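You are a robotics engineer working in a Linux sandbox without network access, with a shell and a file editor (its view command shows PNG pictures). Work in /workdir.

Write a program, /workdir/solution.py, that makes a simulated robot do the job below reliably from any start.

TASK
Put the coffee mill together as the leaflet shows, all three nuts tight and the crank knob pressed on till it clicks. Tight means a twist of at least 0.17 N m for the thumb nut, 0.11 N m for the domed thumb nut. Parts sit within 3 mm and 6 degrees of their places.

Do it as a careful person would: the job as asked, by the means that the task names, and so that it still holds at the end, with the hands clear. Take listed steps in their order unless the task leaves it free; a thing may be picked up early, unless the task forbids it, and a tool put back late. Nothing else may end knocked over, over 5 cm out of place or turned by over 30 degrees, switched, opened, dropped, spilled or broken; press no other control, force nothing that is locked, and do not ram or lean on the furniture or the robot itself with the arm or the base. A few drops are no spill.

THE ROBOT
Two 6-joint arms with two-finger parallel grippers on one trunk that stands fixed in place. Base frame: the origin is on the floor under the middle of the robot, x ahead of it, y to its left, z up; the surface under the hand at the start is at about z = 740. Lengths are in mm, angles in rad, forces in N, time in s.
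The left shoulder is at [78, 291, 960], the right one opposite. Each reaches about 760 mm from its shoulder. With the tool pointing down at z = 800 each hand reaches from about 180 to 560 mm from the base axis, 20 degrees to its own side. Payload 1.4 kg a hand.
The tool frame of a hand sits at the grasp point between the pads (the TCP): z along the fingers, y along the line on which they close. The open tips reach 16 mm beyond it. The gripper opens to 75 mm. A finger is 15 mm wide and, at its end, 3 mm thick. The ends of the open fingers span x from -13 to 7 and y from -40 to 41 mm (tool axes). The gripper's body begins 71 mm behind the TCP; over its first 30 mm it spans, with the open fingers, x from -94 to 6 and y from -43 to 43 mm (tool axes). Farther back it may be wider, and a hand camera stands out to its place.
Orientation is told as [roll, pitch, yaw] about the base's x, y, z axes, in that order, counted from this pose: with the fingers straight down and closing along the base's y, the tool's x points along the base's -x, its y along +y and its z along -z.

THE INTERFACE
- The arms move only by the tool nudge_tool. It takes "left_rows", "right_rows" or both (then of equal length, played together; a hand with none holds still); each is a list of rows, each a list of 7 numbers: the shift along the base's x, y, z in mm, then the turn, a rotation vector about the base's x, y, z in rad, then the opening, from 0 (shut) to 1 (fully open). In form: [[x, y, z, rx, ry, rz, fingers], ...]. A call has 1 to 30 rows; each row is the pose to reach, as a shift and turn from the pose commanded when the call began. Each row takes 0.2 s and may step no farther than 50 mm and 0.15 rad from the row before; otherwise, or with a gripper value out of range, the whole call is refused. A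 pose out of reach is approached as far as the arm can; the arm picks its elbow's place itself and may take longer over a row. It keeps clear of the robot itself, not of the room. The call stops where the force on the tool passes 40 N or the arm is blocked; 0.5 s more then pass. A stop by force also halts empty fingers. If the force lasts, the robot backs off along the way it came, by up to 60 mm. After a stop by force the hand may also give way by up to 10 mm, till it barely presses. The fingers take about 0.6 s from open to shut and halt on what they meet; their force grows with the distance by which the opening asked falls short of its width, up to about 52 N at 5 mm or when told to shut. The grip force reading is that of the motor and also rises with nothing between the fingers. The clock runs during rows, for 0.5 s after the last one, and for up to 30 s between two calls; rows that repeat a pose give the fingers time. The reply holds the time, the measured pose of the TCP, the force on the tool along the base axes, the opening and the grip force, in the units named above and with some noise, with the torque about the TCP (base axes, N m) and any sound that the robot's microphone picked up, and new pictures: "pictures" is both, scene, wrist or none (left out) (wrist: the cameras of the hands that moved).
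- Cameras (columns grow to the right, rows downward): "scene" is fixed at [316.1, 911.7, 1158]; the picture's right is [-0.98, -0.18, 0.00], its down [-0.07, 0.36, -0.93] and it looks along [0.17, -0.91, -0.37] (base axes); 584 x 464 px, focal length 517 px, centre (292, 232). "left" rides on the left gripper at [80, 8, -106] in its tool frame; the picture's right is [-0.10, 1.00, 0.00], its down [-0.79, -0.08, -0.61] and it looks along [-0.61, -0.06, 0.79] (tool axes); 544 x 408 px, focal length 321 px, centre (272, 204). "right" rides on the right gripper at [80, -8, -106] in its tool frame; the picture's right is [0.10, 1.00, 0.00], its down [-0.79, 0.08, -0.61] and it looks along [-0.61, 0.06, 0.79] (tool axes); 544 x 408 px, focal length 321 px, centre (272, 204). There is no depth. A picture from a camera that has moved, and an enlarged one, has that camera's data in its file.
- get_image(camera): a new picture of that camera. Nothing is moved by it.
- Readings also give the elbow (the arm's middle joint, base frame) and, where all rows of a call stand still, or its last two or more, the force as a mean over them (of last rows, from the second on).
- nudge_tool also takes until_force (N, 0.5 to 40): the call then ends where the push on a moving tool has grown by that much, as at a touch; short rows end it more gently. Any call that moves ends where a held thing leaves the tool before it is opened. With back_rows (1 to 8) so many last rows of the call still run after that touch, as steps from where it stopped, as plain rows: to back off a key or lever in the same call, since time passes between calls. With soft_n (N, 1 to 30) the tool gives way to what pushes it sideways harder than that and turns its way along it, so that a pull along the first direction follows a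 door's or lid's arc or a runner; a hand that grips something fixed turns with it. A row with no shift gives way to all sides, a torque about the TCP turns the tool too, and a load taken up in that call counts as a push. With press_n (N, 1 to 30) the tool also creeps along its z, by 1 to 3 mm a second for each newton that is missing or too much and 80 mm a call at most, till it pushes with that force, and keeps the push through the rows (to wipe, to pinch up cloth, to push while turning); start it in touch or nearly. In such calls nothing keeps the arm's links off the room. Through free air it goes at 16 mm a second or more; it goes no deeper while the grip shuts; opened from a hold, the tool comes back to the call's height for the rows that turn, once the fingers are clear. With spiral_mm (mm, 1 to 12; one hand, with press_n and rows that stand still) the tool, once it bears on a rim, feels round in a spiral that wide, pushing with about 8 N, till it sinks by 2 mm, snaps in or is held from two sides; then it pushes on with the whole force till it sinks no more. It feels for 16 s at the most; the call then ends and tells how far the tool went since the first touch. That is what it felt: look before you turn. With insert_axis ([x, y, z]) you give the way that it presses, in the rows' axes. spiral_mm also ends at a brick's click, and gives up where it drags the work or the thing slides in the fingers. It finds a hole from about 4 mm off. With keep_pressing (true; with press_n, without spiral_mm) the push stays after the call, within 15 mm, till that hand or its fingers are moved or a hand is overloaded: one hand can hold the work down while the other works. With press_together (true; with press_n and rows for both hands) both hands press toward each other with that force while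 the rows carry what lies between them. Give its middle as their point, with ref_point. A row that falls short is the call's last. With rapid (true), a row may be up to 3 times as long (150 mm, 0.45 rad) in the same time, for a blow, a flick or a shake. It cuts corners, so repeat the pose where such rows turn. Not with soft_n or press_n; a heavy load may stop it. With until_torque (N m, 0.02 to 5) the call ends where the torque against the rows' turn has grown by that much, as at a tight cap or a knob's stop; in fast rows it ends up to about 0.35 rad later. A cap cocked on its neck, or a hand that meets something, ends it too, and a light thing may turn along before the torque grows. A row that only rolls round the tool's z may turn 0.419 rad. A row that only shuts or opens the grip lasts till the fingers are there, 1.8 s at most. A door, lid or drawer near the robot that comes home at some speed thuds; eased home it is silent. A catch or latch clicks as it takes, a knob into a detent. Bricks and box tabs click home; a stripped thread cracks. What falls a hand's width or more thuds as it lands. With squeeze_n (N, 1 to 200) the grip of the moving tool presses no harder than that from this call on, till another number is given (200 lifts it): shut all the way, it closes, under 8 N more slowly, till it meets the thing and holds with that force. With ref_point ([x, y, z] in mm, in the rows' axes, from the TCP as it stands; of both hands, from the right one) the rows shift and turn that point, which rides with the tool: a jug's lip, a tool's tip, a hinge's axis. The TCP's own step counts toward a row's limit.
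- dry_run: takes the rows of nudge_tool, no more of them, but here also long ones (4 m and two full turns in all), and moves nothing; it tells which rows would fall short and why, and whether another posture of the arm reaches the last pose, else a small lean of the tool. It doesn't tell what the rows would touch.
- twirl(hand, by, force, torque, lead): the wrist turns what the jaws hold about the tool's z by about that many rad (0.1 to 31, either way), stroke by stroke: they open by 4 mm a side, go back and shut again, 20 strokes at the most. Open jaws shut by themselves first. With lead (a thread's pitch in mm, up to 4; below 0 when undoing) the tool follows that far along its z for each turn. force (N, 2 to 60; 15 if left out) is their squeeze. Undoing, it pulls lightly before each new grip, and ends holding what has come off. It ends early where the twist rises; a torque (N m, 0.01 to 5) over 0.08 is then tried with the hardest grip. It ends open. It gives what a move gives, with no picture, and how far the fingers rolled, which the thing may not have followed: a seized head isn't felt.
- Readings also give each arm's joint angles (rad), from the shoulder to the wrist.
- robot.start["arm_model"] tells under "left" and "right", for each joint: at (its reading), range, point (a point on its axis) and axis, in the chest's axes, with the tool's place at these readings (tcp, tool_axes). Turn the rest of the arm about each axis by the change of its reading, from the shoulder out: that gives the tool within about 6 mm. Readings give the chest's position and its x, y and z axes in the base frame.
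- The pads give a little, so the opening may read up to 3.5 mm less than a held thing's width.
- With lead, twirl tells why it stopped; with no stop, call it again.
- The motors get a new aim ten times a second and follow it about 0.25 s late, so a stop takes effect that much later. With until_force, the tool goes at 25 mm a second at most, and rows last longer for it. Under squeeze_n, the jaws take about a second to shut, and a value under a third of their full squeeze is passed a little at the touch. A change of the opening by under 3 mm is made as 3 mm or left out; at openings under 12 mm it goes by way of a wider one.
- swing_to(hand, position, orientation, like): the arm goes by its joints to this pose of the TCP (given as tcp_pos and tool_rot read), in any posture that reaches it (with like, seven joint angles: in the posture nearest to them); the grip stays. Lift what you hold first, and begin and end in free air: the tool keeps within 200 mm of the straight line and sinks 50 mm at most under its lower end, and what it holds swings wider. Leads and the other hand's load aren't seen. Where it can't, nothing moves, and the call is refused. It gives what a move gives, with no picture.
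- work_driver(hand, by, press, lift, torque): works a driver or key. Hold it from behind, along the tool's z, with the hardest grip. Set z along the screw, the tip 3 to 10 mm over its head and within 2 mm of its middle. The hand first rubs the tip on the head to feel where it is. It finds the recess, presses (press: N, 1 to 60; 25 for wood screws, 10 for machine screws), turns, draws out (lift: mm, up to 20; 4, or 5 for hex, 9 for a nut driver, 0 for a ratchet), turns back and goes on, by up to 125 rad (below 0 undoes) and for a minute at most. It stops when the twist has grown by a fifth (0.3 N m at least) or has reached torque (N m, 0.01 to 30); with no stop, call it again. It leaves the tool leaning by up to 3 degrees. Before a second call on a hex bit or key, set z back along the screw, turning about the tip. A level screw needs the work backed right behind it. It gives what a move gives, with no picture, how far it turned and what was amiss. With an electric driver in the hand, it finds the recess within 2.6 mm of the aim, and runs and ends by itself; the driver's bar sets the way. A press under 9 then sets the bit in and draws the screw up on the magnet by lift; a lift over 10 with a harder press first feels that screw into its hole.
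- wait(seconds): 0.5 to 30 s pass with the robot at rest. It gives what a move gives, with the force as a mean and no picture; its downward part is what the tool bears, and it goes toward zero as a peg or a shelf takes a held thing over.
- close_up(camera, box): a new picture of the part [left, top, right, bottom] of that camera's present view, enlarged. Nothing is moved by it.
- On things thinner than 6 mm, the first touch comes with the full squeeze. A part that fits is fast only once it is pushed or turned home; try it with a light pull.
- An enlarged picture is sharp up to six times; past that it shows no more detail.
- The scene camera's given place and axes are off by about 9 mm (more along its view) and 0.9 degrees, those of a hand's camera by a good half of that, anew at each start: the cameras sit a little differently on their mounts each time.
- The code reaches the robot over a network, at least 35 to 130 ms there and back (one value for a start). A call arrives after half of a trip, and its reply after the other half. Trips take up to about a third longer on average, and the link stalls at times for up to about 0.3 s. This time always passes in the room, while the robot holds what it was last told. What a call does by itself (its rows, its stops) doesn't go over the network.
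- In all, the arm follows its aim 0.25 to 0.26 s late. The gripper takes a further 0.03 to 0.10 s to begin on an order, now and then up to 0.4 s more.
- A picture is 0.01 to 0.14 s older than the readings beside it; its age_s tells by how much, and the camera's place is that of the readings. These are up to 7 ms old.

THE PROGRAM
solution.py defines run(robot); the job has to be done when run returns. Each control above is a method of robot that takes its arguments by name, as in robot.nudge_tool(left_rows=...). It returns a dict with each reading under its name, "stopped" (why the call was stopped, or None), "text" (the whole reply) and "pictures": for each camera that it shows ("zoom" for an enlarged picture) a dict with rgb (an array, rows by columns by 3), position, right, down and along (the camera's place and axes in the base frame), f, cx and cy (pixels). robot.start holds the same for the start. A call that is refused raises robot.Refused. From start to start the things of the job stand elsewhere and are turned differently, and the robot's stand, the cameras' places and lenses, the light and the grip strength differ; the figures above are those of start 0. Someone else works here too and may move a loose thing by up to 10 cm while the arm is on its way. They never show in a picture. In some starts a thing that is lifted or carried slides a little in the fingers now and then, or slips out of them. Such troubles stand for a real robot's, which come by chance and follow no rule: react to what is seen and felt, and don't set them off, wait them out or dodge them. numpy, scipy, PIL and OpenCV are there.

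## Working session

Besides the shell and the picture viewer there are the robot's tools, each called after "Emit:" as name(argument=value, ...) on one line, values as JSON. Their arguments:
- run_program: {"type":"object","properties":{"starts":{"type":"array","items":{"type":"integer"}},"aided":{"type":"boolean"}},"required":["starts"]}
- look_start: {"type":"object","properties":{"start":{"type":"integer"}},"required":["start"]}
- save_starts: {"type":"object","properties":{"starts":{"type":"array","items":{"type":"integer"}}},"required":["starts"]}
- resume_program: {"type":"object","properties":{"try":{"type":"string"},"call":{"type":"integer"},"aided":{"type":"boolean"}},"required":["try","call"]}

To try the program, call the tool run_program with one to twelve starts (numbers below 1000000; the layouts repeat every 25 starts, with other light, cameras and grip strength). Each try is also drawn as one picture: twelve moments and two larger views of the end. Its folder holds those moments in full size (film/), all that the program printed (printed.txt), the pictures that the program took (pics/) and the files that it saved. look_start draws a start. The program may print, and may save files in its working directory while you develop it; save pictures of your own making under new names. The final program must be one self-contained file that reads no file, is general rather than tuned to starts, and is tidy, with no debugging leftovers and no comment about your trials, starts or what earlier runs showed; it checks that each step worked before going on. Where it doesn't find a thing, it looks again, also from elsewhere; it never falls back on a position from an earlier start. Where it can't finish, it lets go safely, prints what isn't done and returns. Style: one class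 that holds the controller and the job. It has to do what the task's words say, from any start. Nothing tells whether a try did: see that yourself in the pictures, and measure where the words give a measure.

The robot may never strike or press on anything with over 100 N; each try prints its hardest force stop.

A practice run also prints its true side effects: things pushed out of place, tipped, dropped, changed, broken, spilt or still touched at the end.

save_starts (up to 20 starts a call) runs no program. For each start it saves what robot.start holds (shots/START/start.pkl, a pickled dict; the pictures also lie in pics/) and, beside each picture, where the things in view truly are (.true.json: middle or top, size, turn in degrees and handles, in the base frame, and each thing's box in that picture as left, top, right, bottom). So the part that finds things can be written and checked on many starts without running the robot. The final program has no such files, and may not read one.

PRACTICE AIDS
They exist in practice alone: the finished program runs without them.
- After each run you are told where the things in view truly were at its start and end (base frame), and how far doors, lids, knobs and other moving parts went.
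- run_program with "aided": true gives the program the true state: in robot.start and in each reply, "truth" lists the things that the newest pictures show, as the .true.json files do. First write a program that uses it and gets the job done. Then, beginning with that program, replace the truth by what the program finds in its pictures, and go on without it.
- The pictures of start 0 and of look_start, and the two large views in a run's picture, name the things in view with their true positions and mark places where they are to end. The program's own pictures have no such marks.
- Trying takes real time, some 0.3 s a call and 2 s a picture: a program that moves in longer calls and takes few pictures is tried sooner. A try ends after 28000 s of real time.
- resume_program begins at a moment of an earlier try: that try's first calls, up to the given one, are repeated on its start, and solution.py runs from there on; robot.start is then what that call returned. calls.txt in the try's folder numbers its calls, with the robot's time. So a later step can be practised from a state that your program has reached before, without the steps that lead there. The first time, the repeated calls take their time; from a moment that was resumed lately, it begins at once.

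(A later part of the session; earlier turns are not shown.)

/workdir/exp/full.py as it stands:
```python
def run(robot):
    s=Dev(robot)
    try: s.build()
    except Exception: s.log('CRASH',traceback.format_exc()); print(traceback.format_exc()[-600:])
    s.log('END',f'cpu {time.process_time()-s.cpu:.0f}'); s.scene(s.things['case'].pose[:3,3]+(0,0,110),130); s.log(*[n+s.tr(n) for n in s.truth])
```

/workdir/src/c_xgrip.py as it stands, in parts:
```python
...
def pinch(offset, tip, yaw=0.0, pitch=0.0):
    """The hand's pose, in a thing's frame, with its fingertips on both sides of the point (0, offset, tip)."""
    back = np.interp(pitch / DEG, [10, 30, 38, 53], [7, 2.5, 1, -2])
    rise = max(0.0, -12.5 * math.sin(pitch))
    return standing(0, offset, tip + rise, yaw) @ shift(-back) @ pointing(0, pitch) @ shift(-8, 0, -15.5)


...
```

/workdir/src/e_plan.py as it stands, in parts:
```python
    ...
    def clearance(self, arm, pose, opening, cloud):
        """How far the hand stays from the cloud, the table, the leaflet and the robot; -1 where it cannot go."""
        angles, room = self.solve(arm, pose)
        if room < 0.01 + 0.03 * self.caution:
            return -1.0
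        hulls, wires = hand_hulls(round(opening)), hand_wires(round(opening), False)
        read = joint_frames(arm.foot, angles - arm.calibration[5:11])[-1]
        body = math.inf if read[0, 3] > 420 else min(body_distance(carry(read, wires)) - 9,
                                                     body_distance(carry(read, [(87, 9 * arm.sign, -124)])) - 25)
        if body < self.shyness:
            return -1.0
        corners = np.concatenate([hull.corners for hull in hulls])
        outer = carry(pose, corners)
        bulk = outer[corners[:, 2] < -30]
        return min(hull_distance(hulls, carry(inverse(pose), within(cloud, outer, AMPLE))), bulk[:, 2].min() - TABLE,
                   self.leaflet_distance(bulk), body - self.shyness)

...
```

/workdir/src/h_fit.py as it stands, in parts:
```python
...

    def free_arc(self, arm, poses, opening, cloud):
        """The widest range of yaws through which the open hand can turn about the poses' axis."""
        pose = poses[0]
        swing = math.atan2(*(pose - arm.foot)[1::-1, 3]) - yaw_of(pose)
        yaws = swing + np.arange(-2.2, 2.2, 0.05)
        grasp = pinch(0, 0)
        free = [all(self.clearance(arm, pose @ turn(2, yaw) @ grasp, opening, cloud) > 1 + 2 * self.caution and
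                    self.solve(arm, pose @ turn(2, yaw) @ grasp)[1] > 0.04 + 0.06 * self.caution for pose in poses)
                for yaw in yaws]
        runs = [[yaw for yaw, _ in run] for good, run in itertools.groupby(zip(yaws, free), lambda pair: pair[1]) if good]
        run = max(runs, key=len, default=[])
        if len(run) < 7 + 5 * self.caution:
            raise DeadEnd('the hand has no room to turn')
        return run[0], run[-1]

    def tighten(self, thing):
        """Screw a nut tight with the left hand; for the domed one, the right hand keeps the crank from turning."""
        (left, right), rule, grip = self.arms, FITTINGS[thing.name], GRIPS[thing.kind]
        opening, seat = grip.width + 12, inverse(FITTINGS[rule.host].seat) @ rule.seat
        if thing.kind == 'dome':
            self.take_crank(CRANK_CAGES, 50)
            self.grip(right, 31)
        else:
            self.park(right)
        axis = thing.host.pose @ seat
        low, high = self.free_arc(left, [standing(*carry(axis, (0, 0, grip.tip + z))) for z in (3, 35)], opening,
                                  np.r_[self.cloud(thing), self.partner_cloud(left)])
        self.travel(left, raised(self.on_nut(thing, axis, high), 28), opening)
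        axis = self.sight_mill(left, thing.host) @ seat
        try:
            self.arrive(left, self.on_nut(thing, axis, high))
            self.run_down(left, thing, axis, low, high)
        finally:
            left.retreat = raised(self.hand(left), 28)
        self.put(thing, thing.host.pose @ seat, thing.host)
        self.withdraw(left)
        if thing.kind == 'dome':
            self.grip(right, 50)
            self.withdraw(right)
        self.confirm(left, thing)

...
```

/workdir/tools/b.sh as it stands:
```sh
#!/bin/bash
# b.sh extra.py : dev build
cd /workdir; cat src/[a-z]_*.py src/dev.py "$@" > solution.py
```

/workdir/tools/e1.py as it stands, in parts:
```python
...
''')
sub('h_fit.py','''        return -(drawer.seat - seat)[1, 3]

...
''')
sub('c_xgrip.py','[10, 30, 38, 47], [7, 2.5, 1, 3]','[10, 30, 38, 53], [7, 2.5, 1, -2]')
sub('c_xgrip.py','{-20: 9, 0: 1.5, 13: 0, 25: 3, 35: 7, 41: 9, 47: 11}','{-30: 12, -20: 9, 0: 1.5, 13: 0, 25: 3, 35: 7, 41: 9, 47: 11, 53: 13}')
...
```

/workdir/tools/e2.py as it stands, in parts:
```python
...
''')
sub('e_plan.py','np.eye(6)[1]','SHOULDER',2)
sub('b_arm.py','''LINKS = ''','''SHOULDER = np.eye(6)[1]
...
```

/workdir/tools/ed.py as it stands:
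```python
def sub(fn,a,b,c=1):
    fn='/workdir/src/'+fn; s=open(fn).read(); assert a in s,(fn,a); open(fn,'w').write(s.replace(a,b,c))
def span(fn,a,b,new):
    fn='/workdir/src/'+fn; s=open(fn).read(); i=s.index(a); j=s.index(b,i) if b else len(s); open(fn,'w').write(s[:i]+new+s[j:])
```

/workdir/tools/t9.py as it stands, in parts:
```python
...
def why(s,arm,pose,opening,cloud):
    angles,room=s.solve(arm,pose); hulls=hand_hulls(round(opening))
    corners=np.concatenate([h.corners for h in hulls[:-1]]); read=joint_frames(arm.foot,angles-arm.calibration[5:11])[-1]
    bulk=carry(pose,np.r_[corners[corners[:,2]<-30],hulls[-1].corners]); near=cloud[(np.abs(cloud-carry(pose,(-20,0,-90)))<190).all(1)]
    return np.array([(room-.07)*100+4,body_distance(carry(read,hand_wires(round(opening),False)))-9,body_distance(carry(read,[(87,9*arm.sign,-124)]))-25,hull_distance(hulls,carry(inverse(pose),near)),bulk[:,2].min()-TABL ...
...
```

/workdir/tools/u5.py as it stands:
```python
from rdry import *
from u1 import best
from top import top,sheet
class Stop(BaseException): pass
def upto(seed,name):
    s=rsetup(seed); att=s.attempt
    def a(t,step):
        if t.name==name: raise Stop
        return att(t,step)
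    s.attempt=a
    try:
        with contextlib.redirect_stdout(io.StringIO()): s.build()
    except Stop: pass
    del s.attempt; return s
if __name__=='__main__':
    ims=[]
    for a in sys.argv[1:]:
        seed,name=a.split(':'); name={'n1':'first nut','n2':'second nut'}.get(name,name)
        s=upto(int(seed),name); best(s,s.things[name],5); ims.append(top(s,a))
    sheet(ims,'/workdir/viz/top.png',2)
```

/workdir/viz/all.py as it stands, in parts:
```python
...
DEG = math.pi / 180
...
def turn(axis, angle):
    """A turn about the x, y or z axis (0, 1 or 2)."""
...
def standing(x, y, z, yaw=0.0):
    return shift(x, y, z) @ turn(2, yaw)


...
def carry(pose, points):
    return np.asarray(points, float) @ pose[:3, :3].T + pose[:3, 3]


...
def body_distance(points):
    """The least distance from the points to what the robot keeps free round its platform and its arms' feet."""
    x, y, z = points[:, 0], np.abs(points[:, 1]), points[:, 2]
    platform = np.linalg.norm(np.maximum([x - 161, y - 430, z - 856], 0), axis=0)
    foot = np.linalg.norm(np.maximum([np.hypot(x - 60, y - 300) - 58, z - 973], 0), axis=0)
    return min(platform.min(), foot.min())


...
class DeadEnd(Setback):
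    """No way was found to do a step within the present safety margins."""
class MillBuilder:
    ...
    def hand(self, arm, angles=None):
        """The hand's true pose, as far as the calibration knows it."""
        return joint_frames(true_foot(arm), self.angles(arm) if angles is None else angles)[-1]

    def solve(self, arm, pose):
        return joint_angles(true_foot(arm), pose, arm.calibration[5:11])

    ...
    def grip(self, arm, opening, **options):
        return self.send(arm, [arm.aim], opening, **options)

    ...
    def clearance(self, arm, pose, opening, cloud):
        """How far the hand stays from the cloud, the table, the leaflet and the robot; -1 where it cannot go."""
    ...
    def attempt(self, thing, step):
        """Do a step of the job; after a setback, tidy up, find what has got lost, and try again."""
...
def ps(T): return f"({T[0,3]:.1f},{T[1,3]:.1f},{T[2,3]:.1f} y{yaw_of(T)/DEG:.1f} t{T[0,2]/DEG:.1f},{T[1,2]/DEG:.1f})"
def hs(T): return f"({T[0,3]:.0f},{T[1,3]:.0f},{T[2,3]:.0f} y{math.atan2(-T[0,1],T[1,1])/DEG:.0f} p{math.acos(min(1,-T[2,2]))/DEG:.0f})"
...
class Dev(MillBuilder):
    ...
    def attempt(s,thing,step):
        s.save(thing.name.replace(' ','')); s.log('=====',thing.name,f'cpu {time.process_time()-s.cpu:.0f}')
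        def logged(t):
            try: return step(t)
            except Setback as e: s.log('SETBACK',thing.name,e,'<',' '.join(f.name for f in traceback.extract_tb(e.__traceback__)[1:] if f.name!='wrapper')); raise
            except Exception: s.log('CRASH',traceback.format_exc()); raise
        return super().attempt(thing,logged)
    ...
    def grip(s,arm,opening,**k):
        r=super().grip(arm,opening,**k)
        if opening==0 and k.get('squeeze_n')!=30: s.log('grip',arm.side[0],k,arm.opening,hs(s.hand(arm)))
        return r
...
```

```bash
cd /workdir/tools && cat > e3.py <<'E'
from ed import *
sub('c_xgrip.py','[10, 30, 38, 53], [7, 2.5, 1, -2]','[-30, -20, 10, 30, 38, 53], [4, 7, 7, 2.5, 1, -2]')
sub('e_plan.py','''        body = math.inf if read[0, 3] > 420 else min(body_distance(carry(read, wires)) - 9,
                                                     body_distance(carry(read, [(87, 9 * arm.sign, -124)])) - 25)
''','''        body = math.inf if read[0, 3] > 420 else -4 * self.caution + min(
            body_distance(carry(read, wires)) - 5, body_distance(carry(read, [(87, 9 * arm.sign, -124)])) - 21)
''')
E
python e3.py; cat > u6.py <<'E'
from u5 import *
from t9 import why
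s=upto(9,'dome'); fa=s.free_arc
def f(arm,poses,opening,cloud):
    print(hs(s.hand(s.arms[1])),ps(poses[0]))
    for yaw in range(-150,120,15): print(yaw,*[why(s,arm,p@turn(2,yaw*DEG)@pinch(0,0),opening,cloud)[[0,3]].round() for p in poses],s.solve(arm,poses[1]@turn(2,yaw*DEG)@pinch(0,0))[0].round(2).tolist())
    raise Stop
s.free_arc=f
try: s.attempt(s.things['dome'],s.finish_part)
except Stop: pass
E
python u6.py; cat /tmp/r0.txt /tmp/r1.txt | sort -n | tail -n +25; grep -h free_arc ../runs/04[67]*/log.txt | sed 's/.*-> //' | tr -d '[]' | awk '{printf "%d ",$2-$1}'
```

```text
(372,34,900 y85 p84) (379.2,120.4,923.5 y0.0 t0.0,0.0)
-150 [-0.  8.] [-0. 24.] [-0.61, 0.3, -0.06, -0.23, -0.01, -2.01]
-135 [20.  8.] [ 8. 24.] [-0.62, 0.35, -0.12, -0.22, -0.01, -1.73]
-120 [18.  8.] [ 6. 24.] [-0.62, 0.39, -0.19, -0.2, -0.01, -1.47]
-105 [17.  8.] [ 4. 24.] [-0.62, 0.44, -0.26, -0.18, -0.01, -1.22]
-90 [15.  8.] [ 2. 24.] [-0.6, 0.49, -0.33, -0.16, -0.01, -0.97]
-75 [13.  8.] [-0. 24.] [-0.58, 0.53, -0.39, -0.14, -0.01, -0.73]
-60 [11.  8.] [-2. 24.] [-0.56, 0.56, -0.44, -0.12, -0.01, -0.49]
-45 [10.  8.] [-3. 24.] [-0.53, 0.58, -0.47, -0.11, -0.01, -0.25]
-30 [10.  8.] [-4. 24.] [-0.51, 0.59, -0.48, -0.11, -0.01, -0.02]
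-15 [10.  8.] [-3. 24.] [-0.48, 0.58, -0.47, -0.11, -0.01, 0.22]
0 [11.  8.] [-2. 24.] [-0.45, 0.56, -0.44, -0.12, -0.01, 0.45]
15 [12.  8.] [-1. 24.] [-0.43, 0.53, -0.39, -0.14, -0.01, 0.69]
30 [14.  8.] [ 1. 24.] [-0.41, 0.5, -0.34, -0.16, -0.01, 0.93]
45 [16.  8.] [ 4. 24.] [-0.39, 0.45, -0.27, -0.18, -0.01, 1.18]
60 [18.  8.] [ 6. 24.] [-0.38, 0.4, -0.2, -0.2, -0.01, 1.43]
75 [20.  8.] [ 8. 24.] [-0.38, 0.35, -0.13, -0.22, -0.01, 1.69]
90 [10.  8.] [ 9. 24.] [-0.39, 0.31, -0.07, -0.23, -0.01, 1.96]
105 [-18.   8.] [-18.  24.] [-0.41, 0.27, -0.02, -0.24, -0.01, 2.24]
24 100 1372s cpu81 rel 10 mv 1 set 2 poor 0 crash 0 OK
25 101 1499s cpu106 rel 7 mv 2 set 2 poor 0 crash 0 OK
26 102 1346s cpu71 rel 3 mv 2 set 0 poor 1 crash 0 OK
27 103 1345s cpu69 rel 3 mv 1 set 0 poor 0 crash 0 OK
28 104 1455s cpu91 rel 7 mv 1 set 0 poor 0 crash 0 OK
29 105 1335s cpu77 rel 4 mv 2 set 0 poor 0 crash 0 OK
30 106 1293s cpu51 rel 1 mv 1 set 0 poor 0 crash 0 OK
226 117 234 234 232 94 234 214 131 234 234 220 123 234 234 234 232 111 235 212 134 220 120 97 234 91 83 220 123 234 234 217 126 148 131 220 126 234 234 234 137 220 209 131 234 223 214 123 91 234 97 229 108 234 232 83 234 214 128 234 223 114 68 212 137 85 226 114 234 
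```

```bash
cd /workdir/tools && cat > e4.py <<'E'
from ed import *
span('h_fit.py','    def free_arc(','    def tighten(','''    def free_arc(self, arm, pose, opening, cloud):
        """The widest range of yaws through which the open fingers can turn at a pose, to leave it upward at its end."""
        def free(yaw, height):
            hand = pose @ pinch(0, height, yaw)
            return (self.solve(arm, hand)[1] > 0.04 + 0.06 * self.caution
                    and self.clearance(arm, hand, opening, cloud) > 1 + 2 * self.caution)

        yaws = math.atan2(*(pose - arm.foot)[1::-1, 3]) + np.arange(-2.2, 2.2, 0.05)
        runs = [list(run) for good, run in itertools.groupby(yaws, lambda yaw: free(yaw, 3) and free(yaw, 12)) if good]
        low, high = max([(run[0], yaw) for run in runs for yaw in run if free(yaw, 35)], key=np.ptp, default=(0, 0))
        if high - low < 0.3 + 0.25 * self.caution:
            raise DeadEnd('the hand has no room to turn')
        return low, high

''')
sub('h_fit.py','''self.free_arc(left, [standing(*carry(axis, (0, 0, grip.tip + z))) for z in (3, 35)], opening,''','''self.free_arc(left, standing(*carry(axis, (0, 0, grip.tip))), opening,''')
E
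python e4.py; pkill -f rdry.py; cat /tmp/r0.txt /tmp/r1.txt | sort -n | tail -n +32; (OMP_NUM_THREADS=1 python rdry.py 9 > /tmp/r0.txt &) ; sleep 4; OMP_NUM_THREADS=1 python rdry.py 22; sleep 5; cat /tmp/r0.txt; grep -h 'free_arc\|SETBACK' ../viz/rdry9.txt ../viz/rdry22.txt | cut -c1-120; cd ..; tools/b.sh exp/full.py
```

```text
31 107 1311s cpu72 rel 2 mv 0 set 0 poor 0 crash 0 OK
22 122 1383s cpu92 rel 6 mv 0 set 1 poor 0 crash 0 OK
9 109 1370s cpu64 rel 3 mv 2 set 0 poor 0 crash 0 OK
[361s c20]free_arc -> [-147.4   84.7]
[547s c37]free_arc -> [-7.1 96. ]
[1046s c59]free_arc -> [-3.6 91. ]
[384s c59]SETBACK first nut neither hand can take the first nut to a free spot < finish_part fit fetch relay
[431s c60]free_arc -> [-149.7   79.5]
[652s c75]free_arc -> [-15.8 101.7]
[1130s c87]free_arc -> [-144.2   90.8]
```

Emit:
run_program(starts=[125,126,128,138,148,147,129,130,132,133,134,135], aided=true)

```text
start 125: the program ran to its end; ended at 1121 s after 504 calls; force stops 9, the hardest at 40 N; side effects: none; picture: runs/049_start125/film.png
truly, at the start (base frame, mm): coffee mill case middle [565.0, 148.0, 794.0], turned -173.0 degrees; mill drawer middle [289.0, 30.0, 763.0], turned 0.0 degrees; grinding ring middle [458.0, 10.0, 752.0], turned 143.0 degrees; spindle middle [569.0, -71.0, 813.0], turned -82.0 degrees; hopper middle [544.0, 337.0, 760.0], turned 159.0 degrees; hopper lid middle [353.0, 297.0, 751.0], turned 176.0 degrees; bush middle [440.0, 155.0, 745.0], turned -73.0 degrees; setting wheel middle [389.0, 178.0, 744.0], turned 92.0 degrees; crank middle [350.0, 409.0, 750.0], turned 85.0 degrees; washer middle [518.0, -78.0, 774.0], turned -82.0 degrees; thumb nut middle [378.0, -7.0, 752.0], turned 32.0 degrees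; thumb nut middle [690.0, -98.0, 752.0], turned -8.0 degrees; domed thumb nut middle [369.0, -68.0, 751.0], turned -6.0 degrees; crank knob middle [300.0, -71.0, 757.0], turned 166.0 degrees; bamboo peg middle [365.0, -155.0, 790.0], turned -90.0 degrees; bamboo peg middle [365.0, -199.0, 790.0], turned -90.0 degrees
truly, at the end (base frame, mm): coffee mill case middle [356.0, 119.0, 794.0], turned -110.0 degrees; mill drawer middle [326.0, 130.0, 773.0], turned -110.0 degrees; grinding ring middle [356.0, 118.0, 830.0], turned 124.0 degrees; spindle middle [357.0, 118.0, 865.0], turned -26.0 degrees; hopper middle [355.0, 118.0, 850.0], turned 70.0 degrees; hopper lid middle [362.0, 295.0, 751.0], turned 170.0 degrees; bush middle [432.0, 374.0, 745.0], turned 62.0 degrees; setting wheel middle [441.0, 241.0, 744.0], turned 166.0 degrees; crank middle [350.0, 409.0, 750.0], turned 85.0 degrees; washer middle [521.0, -78.0, 774.0], turned -83.0 degrees; thumb nut middle [388.0, 52.0, 846.0], turned 21.0 degrees; thumb nut middle [688.0, -97.0, 752.0], turned -12.0 degrees; domed thumb nut middle [369.0, -68.0, 751.0], turned -6.0 degrees; crank knob middle [300.0, -71.0, 757.0], turned 166.0 degrees; bamboo rail middle [315.0, -405.0, 751.0], turned -90.0 degrees; bamboo rail middle [373.0, -405.0, 751.0], turned -90.0 degrees
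drawer: stopped in row 6 (left hand): the held thing left the tool; the commanded pose is now the measured one
second nut: neither hand can take the second nut to a free spot
second nut: stopped in row 5 (right hand): the force on the tool passed its limit at 40 N (the readings are from after the stop); the commanded pose is now the measured one
second nut: stopped in row 6 (right hand): the force on the tool passed its limit at 40 N (the readings are from after the stop); the commanded pose is now the measured one
second nut: stopped in row 8 (right hand): the force on the tool passed its limit at 40 N (the readings are from after the stop); the commanded pose is now the measured one
second nut: stopped in row 9 (right hand): the force on the tool passed its limit at 40 N (the readings are from after the stop); the commanded pose is now the measured one
second nut: stopped in row 5 (right hand): the force on the tool passed its limit at 40 N (the readings are from after the stop); the commanded pose is now the measured one
second nut: stopped in row 7 (right hand): the held thing left the tool; the commanded pose is now the measured one
second nut: neither hand can take the second nut to a free spot
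second nut: the second nut is not where it was
second nut: the second nut is not where it was
second nut: the second nut is not where it was
second nut: stopped in row 4 (right hand): the force on the tool passed its limit at 40 N (the readings are from after the stop); the commanded pose is now the measured one
second nut: stopped in row 8 (right hand): the force on the tool passed its limit at 40 N (the readings are from after the stop); the commanded pose is now the measured one
second nut: stopped in row 5 (right hand): the force on the tool passed its limit at 40 N (the readings are from after the stop); the commanded pose is now the measured one
Giving up: the second nut could not be dealt with.
Not done: second nut, lid, bush, wheel, crank, washer, dome, knob.

start 126: the program ran to its end; ended at 2679 s after 1358 calls; force stops 0; side effects: none; picture: runs/049_start126/film.png
truly, at the start (base frame, mm): coffee mill case middle [531.0, 86.0, 794.0], turned 81.0 degrees; mill drawer middle [371.0, 74.0, 763.0], turned 1.0 degrees; grinding ring middle [437.0, -56.0, 752.0], turned 104.0 degrees; spindle middle [680.0, -117.0, 813.0], turned -100.0 degrees; hopper middle [608.0, 293.0, 760.0], turned -166.0 degrees; hopper lid middle [441.0, 258.0, 751.0], turned 89.0 degrees; bush middle [531.0, -187.0, 745.0], turned 178.0 degrees; setting wheel middle [456.0, -169.0, 744.0], turned 76.0 degrees; crank middle [360.0, 231.0, 750.0], turned 101.0 degrees; washer middle [629.0, -107.0, 774.0], turned -100.0 degrees; thumb nut middle [349.0, -121.0, 752.0], turned 128.0 degrees; thumb nut middle [674.0, 27.0, 752.0], turned 58.0 degrees; domed thumb nut middle [413.0, 185.0, 751.0], turned 0.0 degrees; crank knob middle [541.0, -49.0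, 757.0], turned 37.0 degrees; bamboo rail middle [365.0, -505.0, 751.0], turned -90.0 degrees; bamboo rail middle [423.0, -505.0, 751.0], turned -90.0 degrees
truly, at the end (base frame, mm): coffee mill case middle [352.0, 138.0, 794.0], turned -116.0 degrees; mill drawer middle [323.0, 151.0, 773.0], turned -116.0 degrees; hopper middle [351.0, 138.0, 850.0], turned -116.0 degrees; hopper lid middle [351.0, 137.0, 875.0], turned 79.0 degrees; bush middle [351.0, 137.0, 891.0], turned -42.0 degrees; setting wheel middle [351.0, 136.0, 900.0], turned 140.0 degrees; crank middle [343.0, 95.0, 911.0], turned -100.0 degrees; washer middle [351.0, 136.0, 916.0], turned 125.0 degrees; thumb nut middle [376.0, 68.0, 846.0], turned 115.0 degrees; thumb nut middle [328.0, 207.0, 846.0], turned 34.0 degrees; domed thumb nut middle [351.0, 136.0, 929.0], turned 23.0 degrees; crank knob middle [510.0, -156.0, 757.0], turned -62.0 degrees; bamboo rail middle [365.0, -505.0, 751.0], turned -90.0 degrees; bamboo peg middle [415.0, -299.0, 790.0], turned -90.0 degrees; bamboo rail middle [423.0, -505.0, 751.0], turned -90.0 degrees; bamboo peg middle [415.0, -255.0, 790.0], turned -90.0 degrees
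drawer: something has been moved
drawer: the right hand cannot reach its goal
drawer: the case is not where it was
case: stopped in row 6 (left hand): the held thing left the tool; the commanded pose is now the measured one
case: stopped in row 19 (left hand): the held thing left the tool; the commanded pose is now the measured one
second nut: stopped in row 7 (left hand): the held thing left the tool; the commanded pose is now the measured one
second nut: the second nut does not go on
knob: the knob is not where it was
knob: the knob is not where it was
knob: the case is not where it was
knob: the knob is not where it was
knob: the knob is not where it was
knob: neither hand can take the knob to a free spot
knob: the knob is not where it was
knob: the right hand cannot reach its goal
knob: the right hand cannot reach its goal
knob: no clear way for the right hand
knob: the right hand cannot reach its goal
knob: no clear way for the right hand
knob: the right hand cannot reach its goal
knob: no clear way for the right hand
Giving up: the knob could not be dealt with.
tidying up: no clear way for the right hand
tidying up: no clear way for the right hand
Not done: knob.

start 128: the program ran to its end; ended at 913 s after 480 calls; force stops 1, the hardest at 40 N; side effects: cm box is still touched; picture: runs/049_start128/film.png
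truly, at the start (base frame, mm): coffee mill case middle [530.0, 188.0, 794.0], turned 26.0 degrees; mill drawer middle [338.0, 198.0, 763.0], turned -102.0 degrees; grinding ring middle [610.0, 7.0, 752.0], turned 34.0 degrees; spindle middle [516.0, -33.0, 813.0], turned -114.0 degrees; hopper middle [514.0, 369.0, 760.0], turned 2.0 degrees; hopper lid middle [388.0, 354.0, 751.0], turned -91.0 degrees; bush middle [263.0, 396.0, 745.0], turned 161.0 degrees; setting wheel middle [319.0, 101.0, 744.0], turned 164.0 degrees; crank middle [306.0, 323.0, 750.0], turned -95.0 degrees; washer middle [468.0, -11.0, 774.0], turned -114.0 degrees; thumb nut middle [301.0, -136.0, 752.0], turned -146.0 degrees; thumb nut middle [714.0, -86.0, 752.0], turned 36.0 degrees; domed thumb nut middle [397.0, 18.0, 751.0], turned -33.0 degrees; crank knob middle [300.0, 0.0, 757.0], turned 52.0 degrees; bamboo rail middle [315.0, -405.0, 751.0], turned -90.0 degrees; bamboo rail middle [373.0, -405.0, 751.0], turned -90.0 degrees
truly, at the end (base frame, mm): coffee mill case middle [613.0, 150.0, 808.0], turned -120.0 degrees; mill drawer middle [418.0, 139.0, 763.0], turned -106.0 degrees; spindle middle [516.0, -33.0, 813.0], turned -114.0 degrees; hopper middle [514.0, 369.0, 760.0], turned 2.0 degrees; hopper lid middle [388.0, 354.0, 751.0], turned -91.0 degrees; bush middle [263.0, 396.0, 745.0], turned 161.0 degrees; setting wheel middle [319.0, 101.0, 744.0], turned 164.0 degrees; crank middle [306.0, 323.0, 750.0], turned -95.0 degrees; washer middle [468.0, -11.0, 774.0], turned -114.0 degrees; thumb nut middle [301.0, -136.0, 752.0], turned -146.0 degrees; thumb nut middle [714.0, -86.0, 752.0], turned 36.0 degrees; domed thumb nut middle [397.0, 18.0, 751.0], turned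 -33.0 degrees; crank knob middle [300.0, 0.0, 757.0], turned 52.0 degrees; leaflet middle [804.0, 180.0, 873.0], turned -90.0 degrees; spindle block middle [493.0, -23.0, 756.0], turned -114.0 degrees; bamboo rail middle [315.0, -405.0, 751.0], turned -90.0 degrees
drawer: the drawer does not go into the case
drawer: the drawer does not go into the case
drawer: the drawer does not go into the case
drawer: the drawer does not go into the case
drawer: the drawer does not go into the case
drawer: the drawer does not go into the case
drawer: something has been moved
drawer: stopped in row 3 (left hand): the force on the tool passed its limit at 40 N (the readings are from after the stop); the commanded pose is now the measured one
drawer: the case is not where it was
drawer: nudge_tool was refused: row 1 steps farther than a row can; nothing moved
drawer: nudge_tool was refused: row 1 steps farther than a row can; nothing moved
drawer: nudge_tool was refused: row 1 steps farther than a row can; nothing moved
drawer: nudge_tool was refused: row 1 steps farther than a row can; nothing moved
drawer: nudge_tool was refused: row 1 steps farther than a row can; nothing moved
Giving up: the drawer could not be dealt with.
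tidying up: nudge_tool was refused: row 1 steps farther than a row can; nothing moved
tidying up: nudge_tool was refused: row 1 steps farther than a row can; nothing moved
tidying up: nudge_tool was refused: row 1 steps farther than a row can; nothing moved
tidying up: nudge_tool was refused: row 1 steps farther than a row can; nothing moved
Not done: case, drawer, ring, spindle, hopper, first nut, second nut, lid, bush, wheel, crank, washer, dome, knob.

start 138: the program ran to its end; ended at 1631 s after 909 calls; force stops 0; side effects: none; picture: runs/049_start138/film.png
truly, at the start (base frame, mm): coffee mill case middle [395.0, 188.0, 794.0], turned -5.0 degrees; mill drawer middle [219.0, 123.0, 763.0], turned 32.0 degrees; grinding ring middle [439.0, 34.0, 752.0], turned 56.0 degrees; spindle middle [505.0, -137.0, 813.0], turned -96.0 degrees; hopper middle [472.0, 382.0, 760.0], turned -4.0 degrees; hopper lid middle [290.0, 334.0, 751.0], turned -3.0 degrees; bush middle [269.0, -47.0, 745.0], turned 103.0 degrees; setting wheel middle [380.0, -105.0, 744.0], turned -116.0 degrees; crank middle [200.0, 371.0, 750.0], turned -82.0 degrees; washer middle [454.0, -132.0, 774.0], turned -96.0 degrees; thumb nut middle [288.0, -4.0, 752.0], turned -45.0 degrees; thumb nut middle [377.0, 29.0, 752.0], turned -87.0 degrees; domed thumb nut middle [434.0, -34.0, 751.0], turned 60.0 degrees; crank knob middle [207.0, -144.0, 757.0], turned -101.0 degrees; bamboo peg middle [307.0, -205.0, 790.0], turned -90.0 degrees; bamboo peg middle [265.0, -205.0, 790.0], turned -90.0 degrees
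truly, at the end (base frame, mm): coffee mill case middle [395.0, 154.0, 794.0], turned -87.0 degrees; mill drawer middle [362.0, 152.0, 773.0], turned -86.0 degrees; hopper middle [394.0, 154.0, 850.0], turned -87.0 degrees; hopper lid middle [394.0, 153.0, 875.0], turned -74.0 degrees; bush middle [394.0, 153.0, 891.0], turned 136.0 degrees; setting wheel middle [395.0, 152.0, 900.0], turned -112.0 degrees; crank middle [397.0, 110.0, 911.0], turned -86.0 degrees; washer middle [395.0, 151.0, 916.0], turned 121.0 degrees; thumb nut middle [340.0, 203.0, 846.0], turned -11.0 degrees; domed thumb nut middle [394.0, 152.0, 930.0], turned 87.0 degrees; crank knob middle [401.0, 66.0, 919.0], turned -6.0 degrees; bamboo rail middle [273.0, -455.0, 751.0], turned -90.0 degrees; bamboo rail middle [215.0, -455.0, 751.0], turned -90.0 degrees; bamboo peg middle [265.0, -249.0, 790.0], turned -90.0 degrees; bamboo peg middle [307.0, -249.0, 790.0], turned -90.0 degrees; bamboo peg middle [349.0, -249.0, 790.0], turned -90.0 degrees
ring: the ring does not go on
The coffee mill is put together.

start 148: the program ran to its end; ended at 1460 s after 778 calls; force stops 0; side effects: none; picture: runs/049_start148/film.png
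truly, at the start (base frame, mm): coffee mill case middle [421.0, 172.0, 794.0], turned -95.0 degrees; mill drawer middle [285.0, 230.0, 763.0], turned -5.0 degrees; grinding ring middle [351.0, 11.0, 752.0], turned 37.0 degrees; spindle middle [566.0, -36.0, 813.0], turned -108.0 degrees; hopper middle [514.0, 387.0, 760.0], turned -47.0 degrees; hopper lid middle [352.0, 394.0, 751.0], turned 112.0 degrees; bush middle [216.0, 375.0, 745.0], turned 147.0 degrees; setting wheel middle [579.0, 254.0, 744.0], turned -12.0 degrees; crank middle [264.0, 383.0, 750.0], turned -84.0 degrees; washer middle [517.0, -20.0, 774.0], turned -108.0 degrees; thumb nut middle [492.0, 61.0, 752.0], turned -127.0 degrees; thumb nut middle [422.0, 51.0, 752.0], turned -158.0 degrees; domed thumb nut middle [273.0, 134.0, 751.0], turned -163.0 degrees; crank knob middle [245.0, 63.0, 757.0], turned 75.0 degrees; bamboo peg middle [315.0, -105.0, 790.0], turned -90.0 degrees; bamboo peg middle [357.0, -105.0, 790.0], turned -90.0 degrees
truly, at the end (base frame, mm): coffee mill case middle [356.0, 166.0, 794.0], turned -125.0 degrees; mill drawer middle [329.0, 184.0, 773.0], turned -125.0 degrees; hopper middle [355.0, 166.0, 850.0], turned -125.0 degrees; hopper lid middle [356.0, 165.0, 875.0], turned 61.0 degrees; bush middle [356.0, 165.0, 891.0], turned 107.0 degrees; setting wheel middle [355.0, 164.0, 901.0], turned -38.0 degrees; crank middle [332.0, 129.0, 910.0], turned -124.0 degrees; washer middle [355.0, 164.0, 916.0], turned 163.0 degrees; thumb nut middle [369.0, 94.0, 846.0], turned 62.0 degrees; domed thumb nut middle [355.0, 164.0, 930.0], turned -134.0 degrees; crank knob middle [307.0, 92.0, 918.0], turned 99.0 degrees; bamboo rail middle [265.0, -355.0, 751.0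], turned -90.0 degrees; bamboo rail middle [323.0, -355.0, 751.0], turned -90.0 degrees; drainer base middle [475.0, -355.0, 753.0], turned -90.0 degrees; bamboo peg middle [315.0, -149.0, 790.0], turned -90.0 degrees; bamboo peg middle [357.0, -149.0, 790.0], turned -90.0 degrees
bush: something has been moved
bush: the bush is not where it was
bush: the bush is not where it was
The coffee mill is put together.

start 147: the program ran to its end; ended at 1586 s after 857 calls; force stops 0; side effects: none; picture: runs/049_start147/film.png
truly, at the start (base frame, mm): coffee mill case middle [466.0, 155.0, 794.0], turned -15.0 degrees; mill drawer middle [200.0, 316.0, 763.0], turned -170.0 degrees; grinding ring middle [308.0, 136.0, 752.0], turned -112.0 degrees; spindle middle [404.0, 2.0, 813.0], turned -99.0 degrees; hopper middle [477.0, 338.0, 760.0], turned -80.0 degrees; hopper lid middle [312.0, 312.0, 751.0], turned -91.0 degrees; bush middle [404.0, -90.0, 745.0], turned 124.0 degrees; setting wheel middle [221.0, 43.0, 744.0], turned -62.0 degrees; crank middle [305.0, 435.0, 750.0], turned -119.0 degrees; washer middle [353.0, 10.0, 774.0], turned -99.0 degrees; thumb nut middle [189.0, -111.0, 752.0], turned -141.0 degrees; thumb nut middle [554.0, -120.0, 752.0], turned -169.0 degrees; domed thumb nut middle [487.0, 10.0, 751.0], turned -14.0 degrees; crank knob middle [235.0, -55.0, 757.0], turned -116.0 degrees; bamboo peg middle [307.0, -155.0, 790.0], turned -90.0 degrees; bamboo peg middle [349.0, -155.0, 790.0], turned -90.0 degrees
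truly, at the end (base frame, mm): coffee mill case middle [370.0, 150.0, 794.0], turned -100.0 degrees; mill drawer middle [338.0, 156.0, 773.0], turned -100.0 degrees; hopper middle [369.0, 151.0, 850.0], turned -100.0 degrees; hopper lid middle [370.0, 150.0, 875.0], turned -116.0 degrees; bush middle [369.0, 150.0, 891.0], turned 97.0 degrees; setting wheel middle [370.0, 150.0, 900.0], turned 3.0 degrees; crank middle [363.0, 109.0, 911.0], turned -99.0 degrees; washer middle [370.0, 150.0, 916.0], turned -92.0 degrees; thumb nut middle [412.0, 90.0, 846.0], turned -143.0 degrees; thumb nut middle [327.0, 211.0, 846.0], turned -146.0 degrees; domed thumb nut middle [370.0, 150.0, 930.0], turned -23.0 degrees; crank knob middle [355.0, 65.0, 920.0], turned -38.0 degrees; bamboo rail middle [273.0, -405.0, 751.0], turned -90.0 degrees; bamboo rail middle [215.0, -405.0, 751.0], turned -90.0 degrees; bamboo peg middle [265.0, -199.0, 790.0], turned -90.0 degrees; drainer base middle [425.0, -405.0, 753.0], turned -90.0 degrees
dome: no clear way for the left hand
knob: no clear way for the left hand
The coffee mill is put together.

start 129: the program ran to its end; ended at 1782 s after 924 calls; force stops 0; side effects: none; picture: runs/049_start129/film.png
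truly, at the start (base frame, mm): coffee mill case middle [455.0, 105.0, 794.0], turned 155.0 degrees; mill drawer middle [233.0, 53.0, 763.0], turned 173.0 degrees; grinding ring middle [213.0, -110.0, 752.0], turned -44.0 degrees; spindle middle [362.0, -66.0, 813.0], turned -64.0 degrees; hopper middle [463.0, 317.0, 760.0], turned 109.0 degrees; hopper lid middle [317.0, 279.0, 751.0], turned -84.0 degrees; bush middle [211.0, 193.0, 745.0], turned 29.0 degrees; setting wheel middle [285.0, 182.0, 744.0], turned -36.0 degrees; crank middle [201.0, 299.0, 750.0], turned -131.0 degrees; washer middle [315.0, -89.0, 774.0], turned -64.0 degrees; thumb nut middle [520.0, -61.0, 752.0], turned 19.0 degrees; thumb nut middle [307.0, 122.0, 752.0], turned 123.0 degrees; domed thumb nut middle [574.0, -193.0, 751.0], turned -174.0 degrees; crank knob middle [438.0, -44.0, 757.0], turned 147.0 degrees; bamboo peg middle [265.0, -255.0, 790.0], turned -90.0 degrees; spindle block middle [339.0, -77.0, 756.0], turned -64.0 degrees
truly, at the end (base frame, mm): coffee mill case middle [375.0, 137.0, 794.0], turned -134.0 degrees; mill drawer middle [352.0, 159.0, 773.0], turned -134.0 degrees; hopper middle [374.0, 137.0, 850.0], turned 46.0 degrees; hopper lid middle [375.0, 137.0, 875.0], turned -97.0 degrees; thumb nut middle [373.0, 210.0, 846.0], turned -15.0 degrees; crank knob middle [315.0, 75.0, 921.0], turned 132.0 degrees; bamboo peg middle [265.0, -299.0, 790.0], turned -90.0 degrees; bamboo peg middle [307.0, -299.0, 790.0], turned -90.0 degrees; bamboo rail middle [215.0, -505.0, 751.0], turned -90.0 degrees; bamboo rail middle [273.0, -505.0, 751.0], turned -90.0 degrees; bamboo peg middle [349.0, -299.0, 790.0], turned -90.0 degrees; bamboo peg middle [307.0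, -255.0, 790.0], turned -90.0 degrees; bamboo peg middle [391.0, -299.0, 790.0], turned -90.0 degrees; bamboo peg middle [349.0, -255.0, 790.0], turned -90.0 degrees; bamboo peg middle [391.0, -255.0, 790.0], turned -90.0 degrees; bamboo peg middle [433.0, -299.0, 790.0], turned -90.0 degrees
drawer: stopped in row 7 (left hand): the held thing left the tool; the commanded pose is now the measured one
hopper: stopped in row 7 (left hand): the held thing left the tool; the commanded pose is now the measured one
second nut: something has been moved
The coffee mill is put together.

start 130: the program ran to its end; ended at 1691 s after 904 calls; force stops 0; side effects: none; picture: runs/049_start130/film.png
truly, at the start (base frame, mm): coffee mill case middle [576.0, 189.0, 794.0], turned -91.0 degrees; mill drawer middle [408.0, 165.0, 763.0], turned -155.0 degrees; grinding ring middle [365.0, 46.0, 752.0], turned 22.0 degrees; spindle middle [527.0, 42.0, 813.0], turned -87.0 degrees; hopper middle [637.0, 347.0, 760.0], turned -3.0 degrees; hopper lid middle [499.0, 330.0, 751.0], turned -81.0 degrees; bush middle [408.0, 294.0, 745.0], turned -22.0 degrees; setting wheel middle [454.0, -29.0, 744.0], turned -162.0 degrees; crank middle [370.0, 365.0, 750.0], turned -147.0 degrees; washer middle [475.0, 39.0, 774.0], turned -87.0 degrees; thumb nut middle [376.0, -16.0, 752.0], turned -8.0 degrees; thumb nut middle [634.0, -88.0, 752.0], turned 157.0 degrees; domed thumb nut middle [579.0, -41.0, 751.0], turned -151.0 degrees; crank knob middle [353.0, -106.0, 757.0], turned 56.0 degrees; bamboo rail middle [365.0, -405.0, 751.0], turned -90.0 degrees; bamboo rail middle [423.0, -405.0, 751.0], turned -90.0 degrees
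truly, at the end (base frame, mm): coffee mill case middle [358.0, 180.0, 794.0], turned -107.0 degrees; mill drawer middle [327.0, 190.0, 773.0], turned -107.0 degrees; hopper middle [357.0, 179.0, 850.0], turned -107.0 degrees; hopper lid middle [358.0, 179.0, 875.0], turned -96.0 degrees; thumb nut middle [324.0, 245.0, 846.0], turned -138.0 degrees; crank knob middle [332.0, 97.0, 921.0], turned 85.0 degrees; bamboo rail middle [365.0, -405.0, 751.0], turned -90.0 degrees; bamboo rail middle [423.0, -405.0, 751.0], turned -90.0 degrees; bamboo peg middle [415.0, -199.0, 790.0], turned -90.0 degrees; bamboo peg middle [457.0, -199.0, 790.0], turned -90.0 degrees; bamboo peg middle [415.0, -155.0, 790.0], turned -90.0 degrees; bamboo peg middle [499.0, -199.0, 790.0], turned -90.0 degrees; bamboo peg middle [457.0, -155.0, 790.0], turned -90.0 degrees; drainer base middle [575.0, -405.0, 753.0], turned -90.0 degrees; bamboo peg middle [541.0, -199.0, 790.0], turned -90.0 degrees; peg block middle [520.0, -177.0, 752.0], turned -90.0 degrees
crank: stopped in row 3 (left hand): the held thing left the tool; the commanded pose is now the measured one
crank: the left hand cannot reach its goal
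The coffee mill is put together.

start 132: the program ran to its end; ended at 1595 s after 815 calls; force stops 0; side effects: none; picture: runs/049_start132/film.png
truly, at the start (base frame, mm): coffee mill case middle [510.0, 56.0, 794.0], turned -103.0 degrees; mill drawer middle [308.0, 51.0, 763.0], turned 3.0 degrees; grinding ring middle [323.0, -171.0, 752.0], turned 58.0 degrees; spindle middle [535.0, -157.0, 813.0], turned -77.0 degrees; hopper middle [495.0, 234.0, 760.0], turned 92.0 degrees; hopper lid middle [351.0, 254.0, 751.0], turned -144.0 degrees; bush middle [393.0, -46.0, 745.0], turned -121.0 degrees; setting wheel middle [380.0, 7.0, 744.0], turned 180.0 degrees; crank middle [261.0, 264.0, 750.0], turned -86.0 degrees; washer middle [484.0, -169.0, 774.0], turned -77.0 degrees; thumb nut middle [258.0, -157.0, 752.0], turned 174.0 degrees; thumb nut middle [479.0, -88.0, 752.0], turned 8.0 degrees; domed thumb nut middle [387.0, 133.0, 751.0], turned -134.0 degrees; crank knob middle [397.0, -112.0, 757.0], turned -3.0 degrees; bamboo peg middle [315.0, -255.0, 790.0], turned -90.0 degrees; bamboo peg middle [357.0, -255.0, 790.0], turned -90.0 degrees
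truly, at the end (base frame, mm): coffee mill case middle [326.0, 45.0, 794.0], turned -135.0 degrees; mill drawer middle [303.0, 68.0, 773.0], turned -135.0 degrees; hopper middle [325.0, 46.0, 850.0], turned 45.0 degrees; hopper lid middle [327.0, 46.0, 875.0], turned 179.0 degrees; bush middle [327.0, 45.0, 891.0], turned -116.0 degrees; setting wheel middle [326.0, 45.0, 900.0], turned 78.0 degrees; crank middle [297.0, 15.0, 912.0], turned -135.0 degrees; washer middle [326.0, 44.0, 916.0], turned -54.0 degrees; thumb nut middle [326.0, -29.0, 846.0], turned 151.0 degrees; thumb nut middle [326.0, 119.0, 846.0], turned 19.0 degrees; domed thumb nut middle [327.0, 45.0, 929.0], turned -54.0 degrees; crank knob middle [266.0, -17.0, 921.0], turned 102.0 degrees; bamboo rail middle [265.0, -505.0, 751.0], turned -90.0 degrees; bamboo peg middle [315.0, -299.0, 790.0], turned -90.0 degrees; bamboo rail middle [323.0, -505.0, 751.0], turned -90.0 degrees; bamboo peg middle [357.0, -299.0, 790.0], turned -90.0 degrees
The coffee mill is put together.

start 133: the program ran to its end; ended at 1548 s after 813 calls; force stops 0; side effects: none; picture: runs/049_start133/film.png
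truly, at the start (base frame, mm): coffee mill case middle [479.0, 80.0, 794.0], turned -94.0 degrees; mill drawer middle [318.0, 94.0, 763.0], turned -144.0 degrees; grinding ring middle [416.0, -49.0, 752.0], turned -160.0 degrees; spindle middle [610.0, -76.0, 813.0], turned -78.0 degrees; hopper middle [563.0, 370.0, 760.0], turned 52.0 degrees; hopper lid middle [400.0, 300.0, 751.0], turned -177.0 degrees; bush middle [598.0, 60.0, 745.0], turned 42.0 degrees; setting wheel middle [306.0, -74.0, 744.0], turned 10.0 degrees; crank middle [296.0, 301.0, 750.0], turned -101.0 degrees; washer middle [559.0, -86.0, 774.0], turned -78.0 degrees; thumb nut middle [559.0, 193.0, 752.0], turned -34.0 degrees; thumb nut middle [633.0, 14.0, 752.0], turned 1.0 degrees; domed thumb nut middle [515.0, -151.0, 751.0], turned 15.0 degrees; crank knob middle [336.0, 206.0, 757.0], turned 160.0 degrees; bamboo peg middle [365.0, -205.0, 790.0], turned -90.0 degrees; bamboo peg middle [407.0, -205.0, 790.0], turned -90.0 degrees
truly, at the end (base frame, mm): coffee mill case middle [370.0, 134.0, 794.0], turned -109.0 degrees; mill drawer middle [340.0, 146.0, 773.0], turned -109.0 degrees; hopper middle [369.0, 135.0, 850.0], turned 71.0 degrees; hopper lid middle [370.0, 134.0, 875.0], turned 161.0 degrees; bush middle [370.0, 135.0, 891.0], turned 29.0 degrees; crank middle [357.0, 95.0, 912.0], turned -109.0 degrees; thumb nut middle [402.0, 68.0, 846.0], turned -72.0 degrees; thumb nut middle [338.0, 201.0, 846.0], turned -55.0 degrees; crank knob middle [343.0, 53.0, 922.0], turned 168.0 degrees; bamboo rail middle [315.0, -455.0, 751.0], turned -90.0 degrees; bamboo rail middle [373.0, -455.0, 751.0], turned -90.0 degrees; bamboo peg middle [365.0, -249.0, 790.0], turned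 -90.0 degrees; bamboo peg middle [407.0, -249.0, 790.0], turned -90.0 degrees; bamboo peg middle [365.0, -205.0, 790.0], turned -90.0 degrees; bamboo peg middle [449.0, -249.0, 790.0], turned -90.0 degrees; bamboo peg middle [407.0, -205.0, 790.0], turned -90.0 degrees
The coffee mill is put together.

start 134: the program ran to its end; ended at 1740 s after 885 calls; force stops 0; side effects: none; picture: runs/049_start134/film.png
truly, at the start (base frame, mm): coffee mill case middle [480.0, 124.0, 794.0], turned -91.0 degrees; mill drawer middle [336.0, 138.0, 763.0], turned 3.0 degrees; grinding ring middle [390.0, 2.0, 752.0], turned -173.0 degrees; spindle middle [615.0, -95.0, 813.0], turned -68.0 degrees; hopper middle [578.0, 280.0, 760.0], turned 2.0 degrees; hopper lid middle [366.0, 281.0, 751.0], turned -109.0 degrees; bush middle [321.0, -74.0, 745.0], turned 145.0 degrees; setting wheel middle [395.0, -88.0, 744.0], turned -99.0 degrees; crank middle [461.0, 365.0, 750.0], turned 95.0 degrees; washer middle [567.0, -114.0, 774.0], turned -68.0 degrees; thumb nut middle [484.0, -127.0, 752.0], turned -135.0 degrees; thumb nut middle [620.0, -29.0, 752.0], turned -36.0 degrees; domed thumb nut middle [618.0, 21.0, 751.0], turned -75.0 degrees; crank knob middle [331.0, -143.0, 757.0], turned 97.0 degrees; bamboo peg middle [365.0, -205.0, 790.0], turned -90.0 degrees; bamboo peg middle [407.0, -205.0, 790.0], turned -90.0 degrees
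truly, at the end (base frame, mm): coffee mill case middle [384.0, 131.0, 794.0], turned -94.0 degrees; mill drawer middle [352.0, 133.0, 773.0], turned -94.0 degrees; hopper middle [384.0, 130.0, 850.0], turned -94.0 degrees; hopper lid middle [385.0, 131.0, 875.0], turned -139.0 degrees; bush middle [385.0, 131.0, 891.0], turned 177.0 degrees; setting wheel middle [385.0, 131.0, 901.0], turned -77.0 degrees; crank middle [382.0, 89.0, 910.0], turned -94.0 degrees; washer middle [384.0, 165.0, 883.0], turned 135.0 degrees; thumb nut middle [432.0, 75.0, 846.0], turned -127.0 degrees; thumb nut middle [336.0, 186.0, 846.0], turned -32.0 degrees; domed thumb nut middle [385.0, 131.0, 929.0], turned -79.0 degrees; crank knob middle [379.0, 44.0, 917.0], turned 154.0 degrees; bamboo rail middle [315.0, -455.0, 751.0], turned -90.0 degrees; bamboo rail middle [373.0, -455.0, 751.0], turned -90.0 degrees; bamboo peg middle [365.0, -249.0, 790.0], turned -90.0 degrees; bamboo peg middle [407.0, -249.0, 790.0], turned -90.0 degrees
The coffee mill is put together.

start 135: the program ran to its end; ended at 1427 s after 743 calls; force stops 0; side effects: none; picture: runs/049_start135/film.png
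truly, at the start (base frame, mm): coffee mill case middle [491.0, 124.0, 794.0], turned -91.0 degrees; mill drawer middle [362.0, 89.0, 763.0], turned 177.0 degrees; grinding ring middle [614.0, 131.0, 752.0], turned 173.0 degrees; spindle middle [487.0, -54.0, 813.0], turned -88.0 degrees; hopper middle [584.0, 277.0, 760.0], turned -88.0 degrees; hopper lid middle [378.0, 323.0, 751.0], turned 6.0 degrees; bush middle [449.0, -116.0, 745.0], turned 105.0 degrees; setting wheel middle [555.0, -86.0, 744.0], turned -132.0 degrees; crank middle [274.0, 318.0, 750.0], turned 75.0 degrees; washer middle [435.0, -56.0, 774.0], turned -88.0 degrees; thumb nut middle [358.0, -128.0, 752.0], turned 101.0 degrees; thumb nut middle [559.0, -22.0, 752.0], turned 136.0 degrees; domed thumb nut middle [364.0, -74.0, 751.0], turned 25.0 degrees; crank knob middle [293.0, -160.0, 757.0], turned 27.0 degrees; bamboo peg middle [365.0, -205.0, 790.0], turned -90.0 degrees; bamboo peg middle [365.0, -249.0, 790.0], turned -90.0 degrees
truly, at the end (base frame, mm): coffee mill case middle [350.0, 134.0, 794.0], turned -115.0 degrees; mill drawer middle [320.0, 148.0, 773.0], turned -115.0 degrees; hopper middle [349.0, 134.0, 850.0], turned -115.0 degrees; hopper lid middle [350.0, 134.0, 875.0], turned -26.0 degrees; bush middle [350.0, 134.0, 891.0], turned 144.0 degrees; setting wheel middle [349.0, 133.0, 900.0], turned -93.0 degrees; crank middle [332.0, 95.0, 911.0], turned -114.0 degrees; washer middle [349.0, 132.0, 916.0], turned -153.0 degrees; thumb nut middle [375.0, 65.0, 846.0], turned 81.0 degrees; thumb nut middle [325.0, 203.0, 846.0], turned 147.0 degrees; domed thumb nut middle [349.0, 133.0, 930.0], turned 54.0 degrees; crank knob middle [314.0, 54.0, 919.0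], turned 59.0 degrees; bamboo rail middle [315.0, -455.0, 751.0], turned -90.0 degrees; bamboo rail middle [373.0, -455.0, 751.0], turned -90.0 degrees; bamboo peg middle [365.0, -249.0, 790.0], turned -90.0 degrees; bamboo peg middle [407.0, -249.0, 790.0], turned -90.0 degrees
ring: something has been moved
The coffee mill is put together.
```

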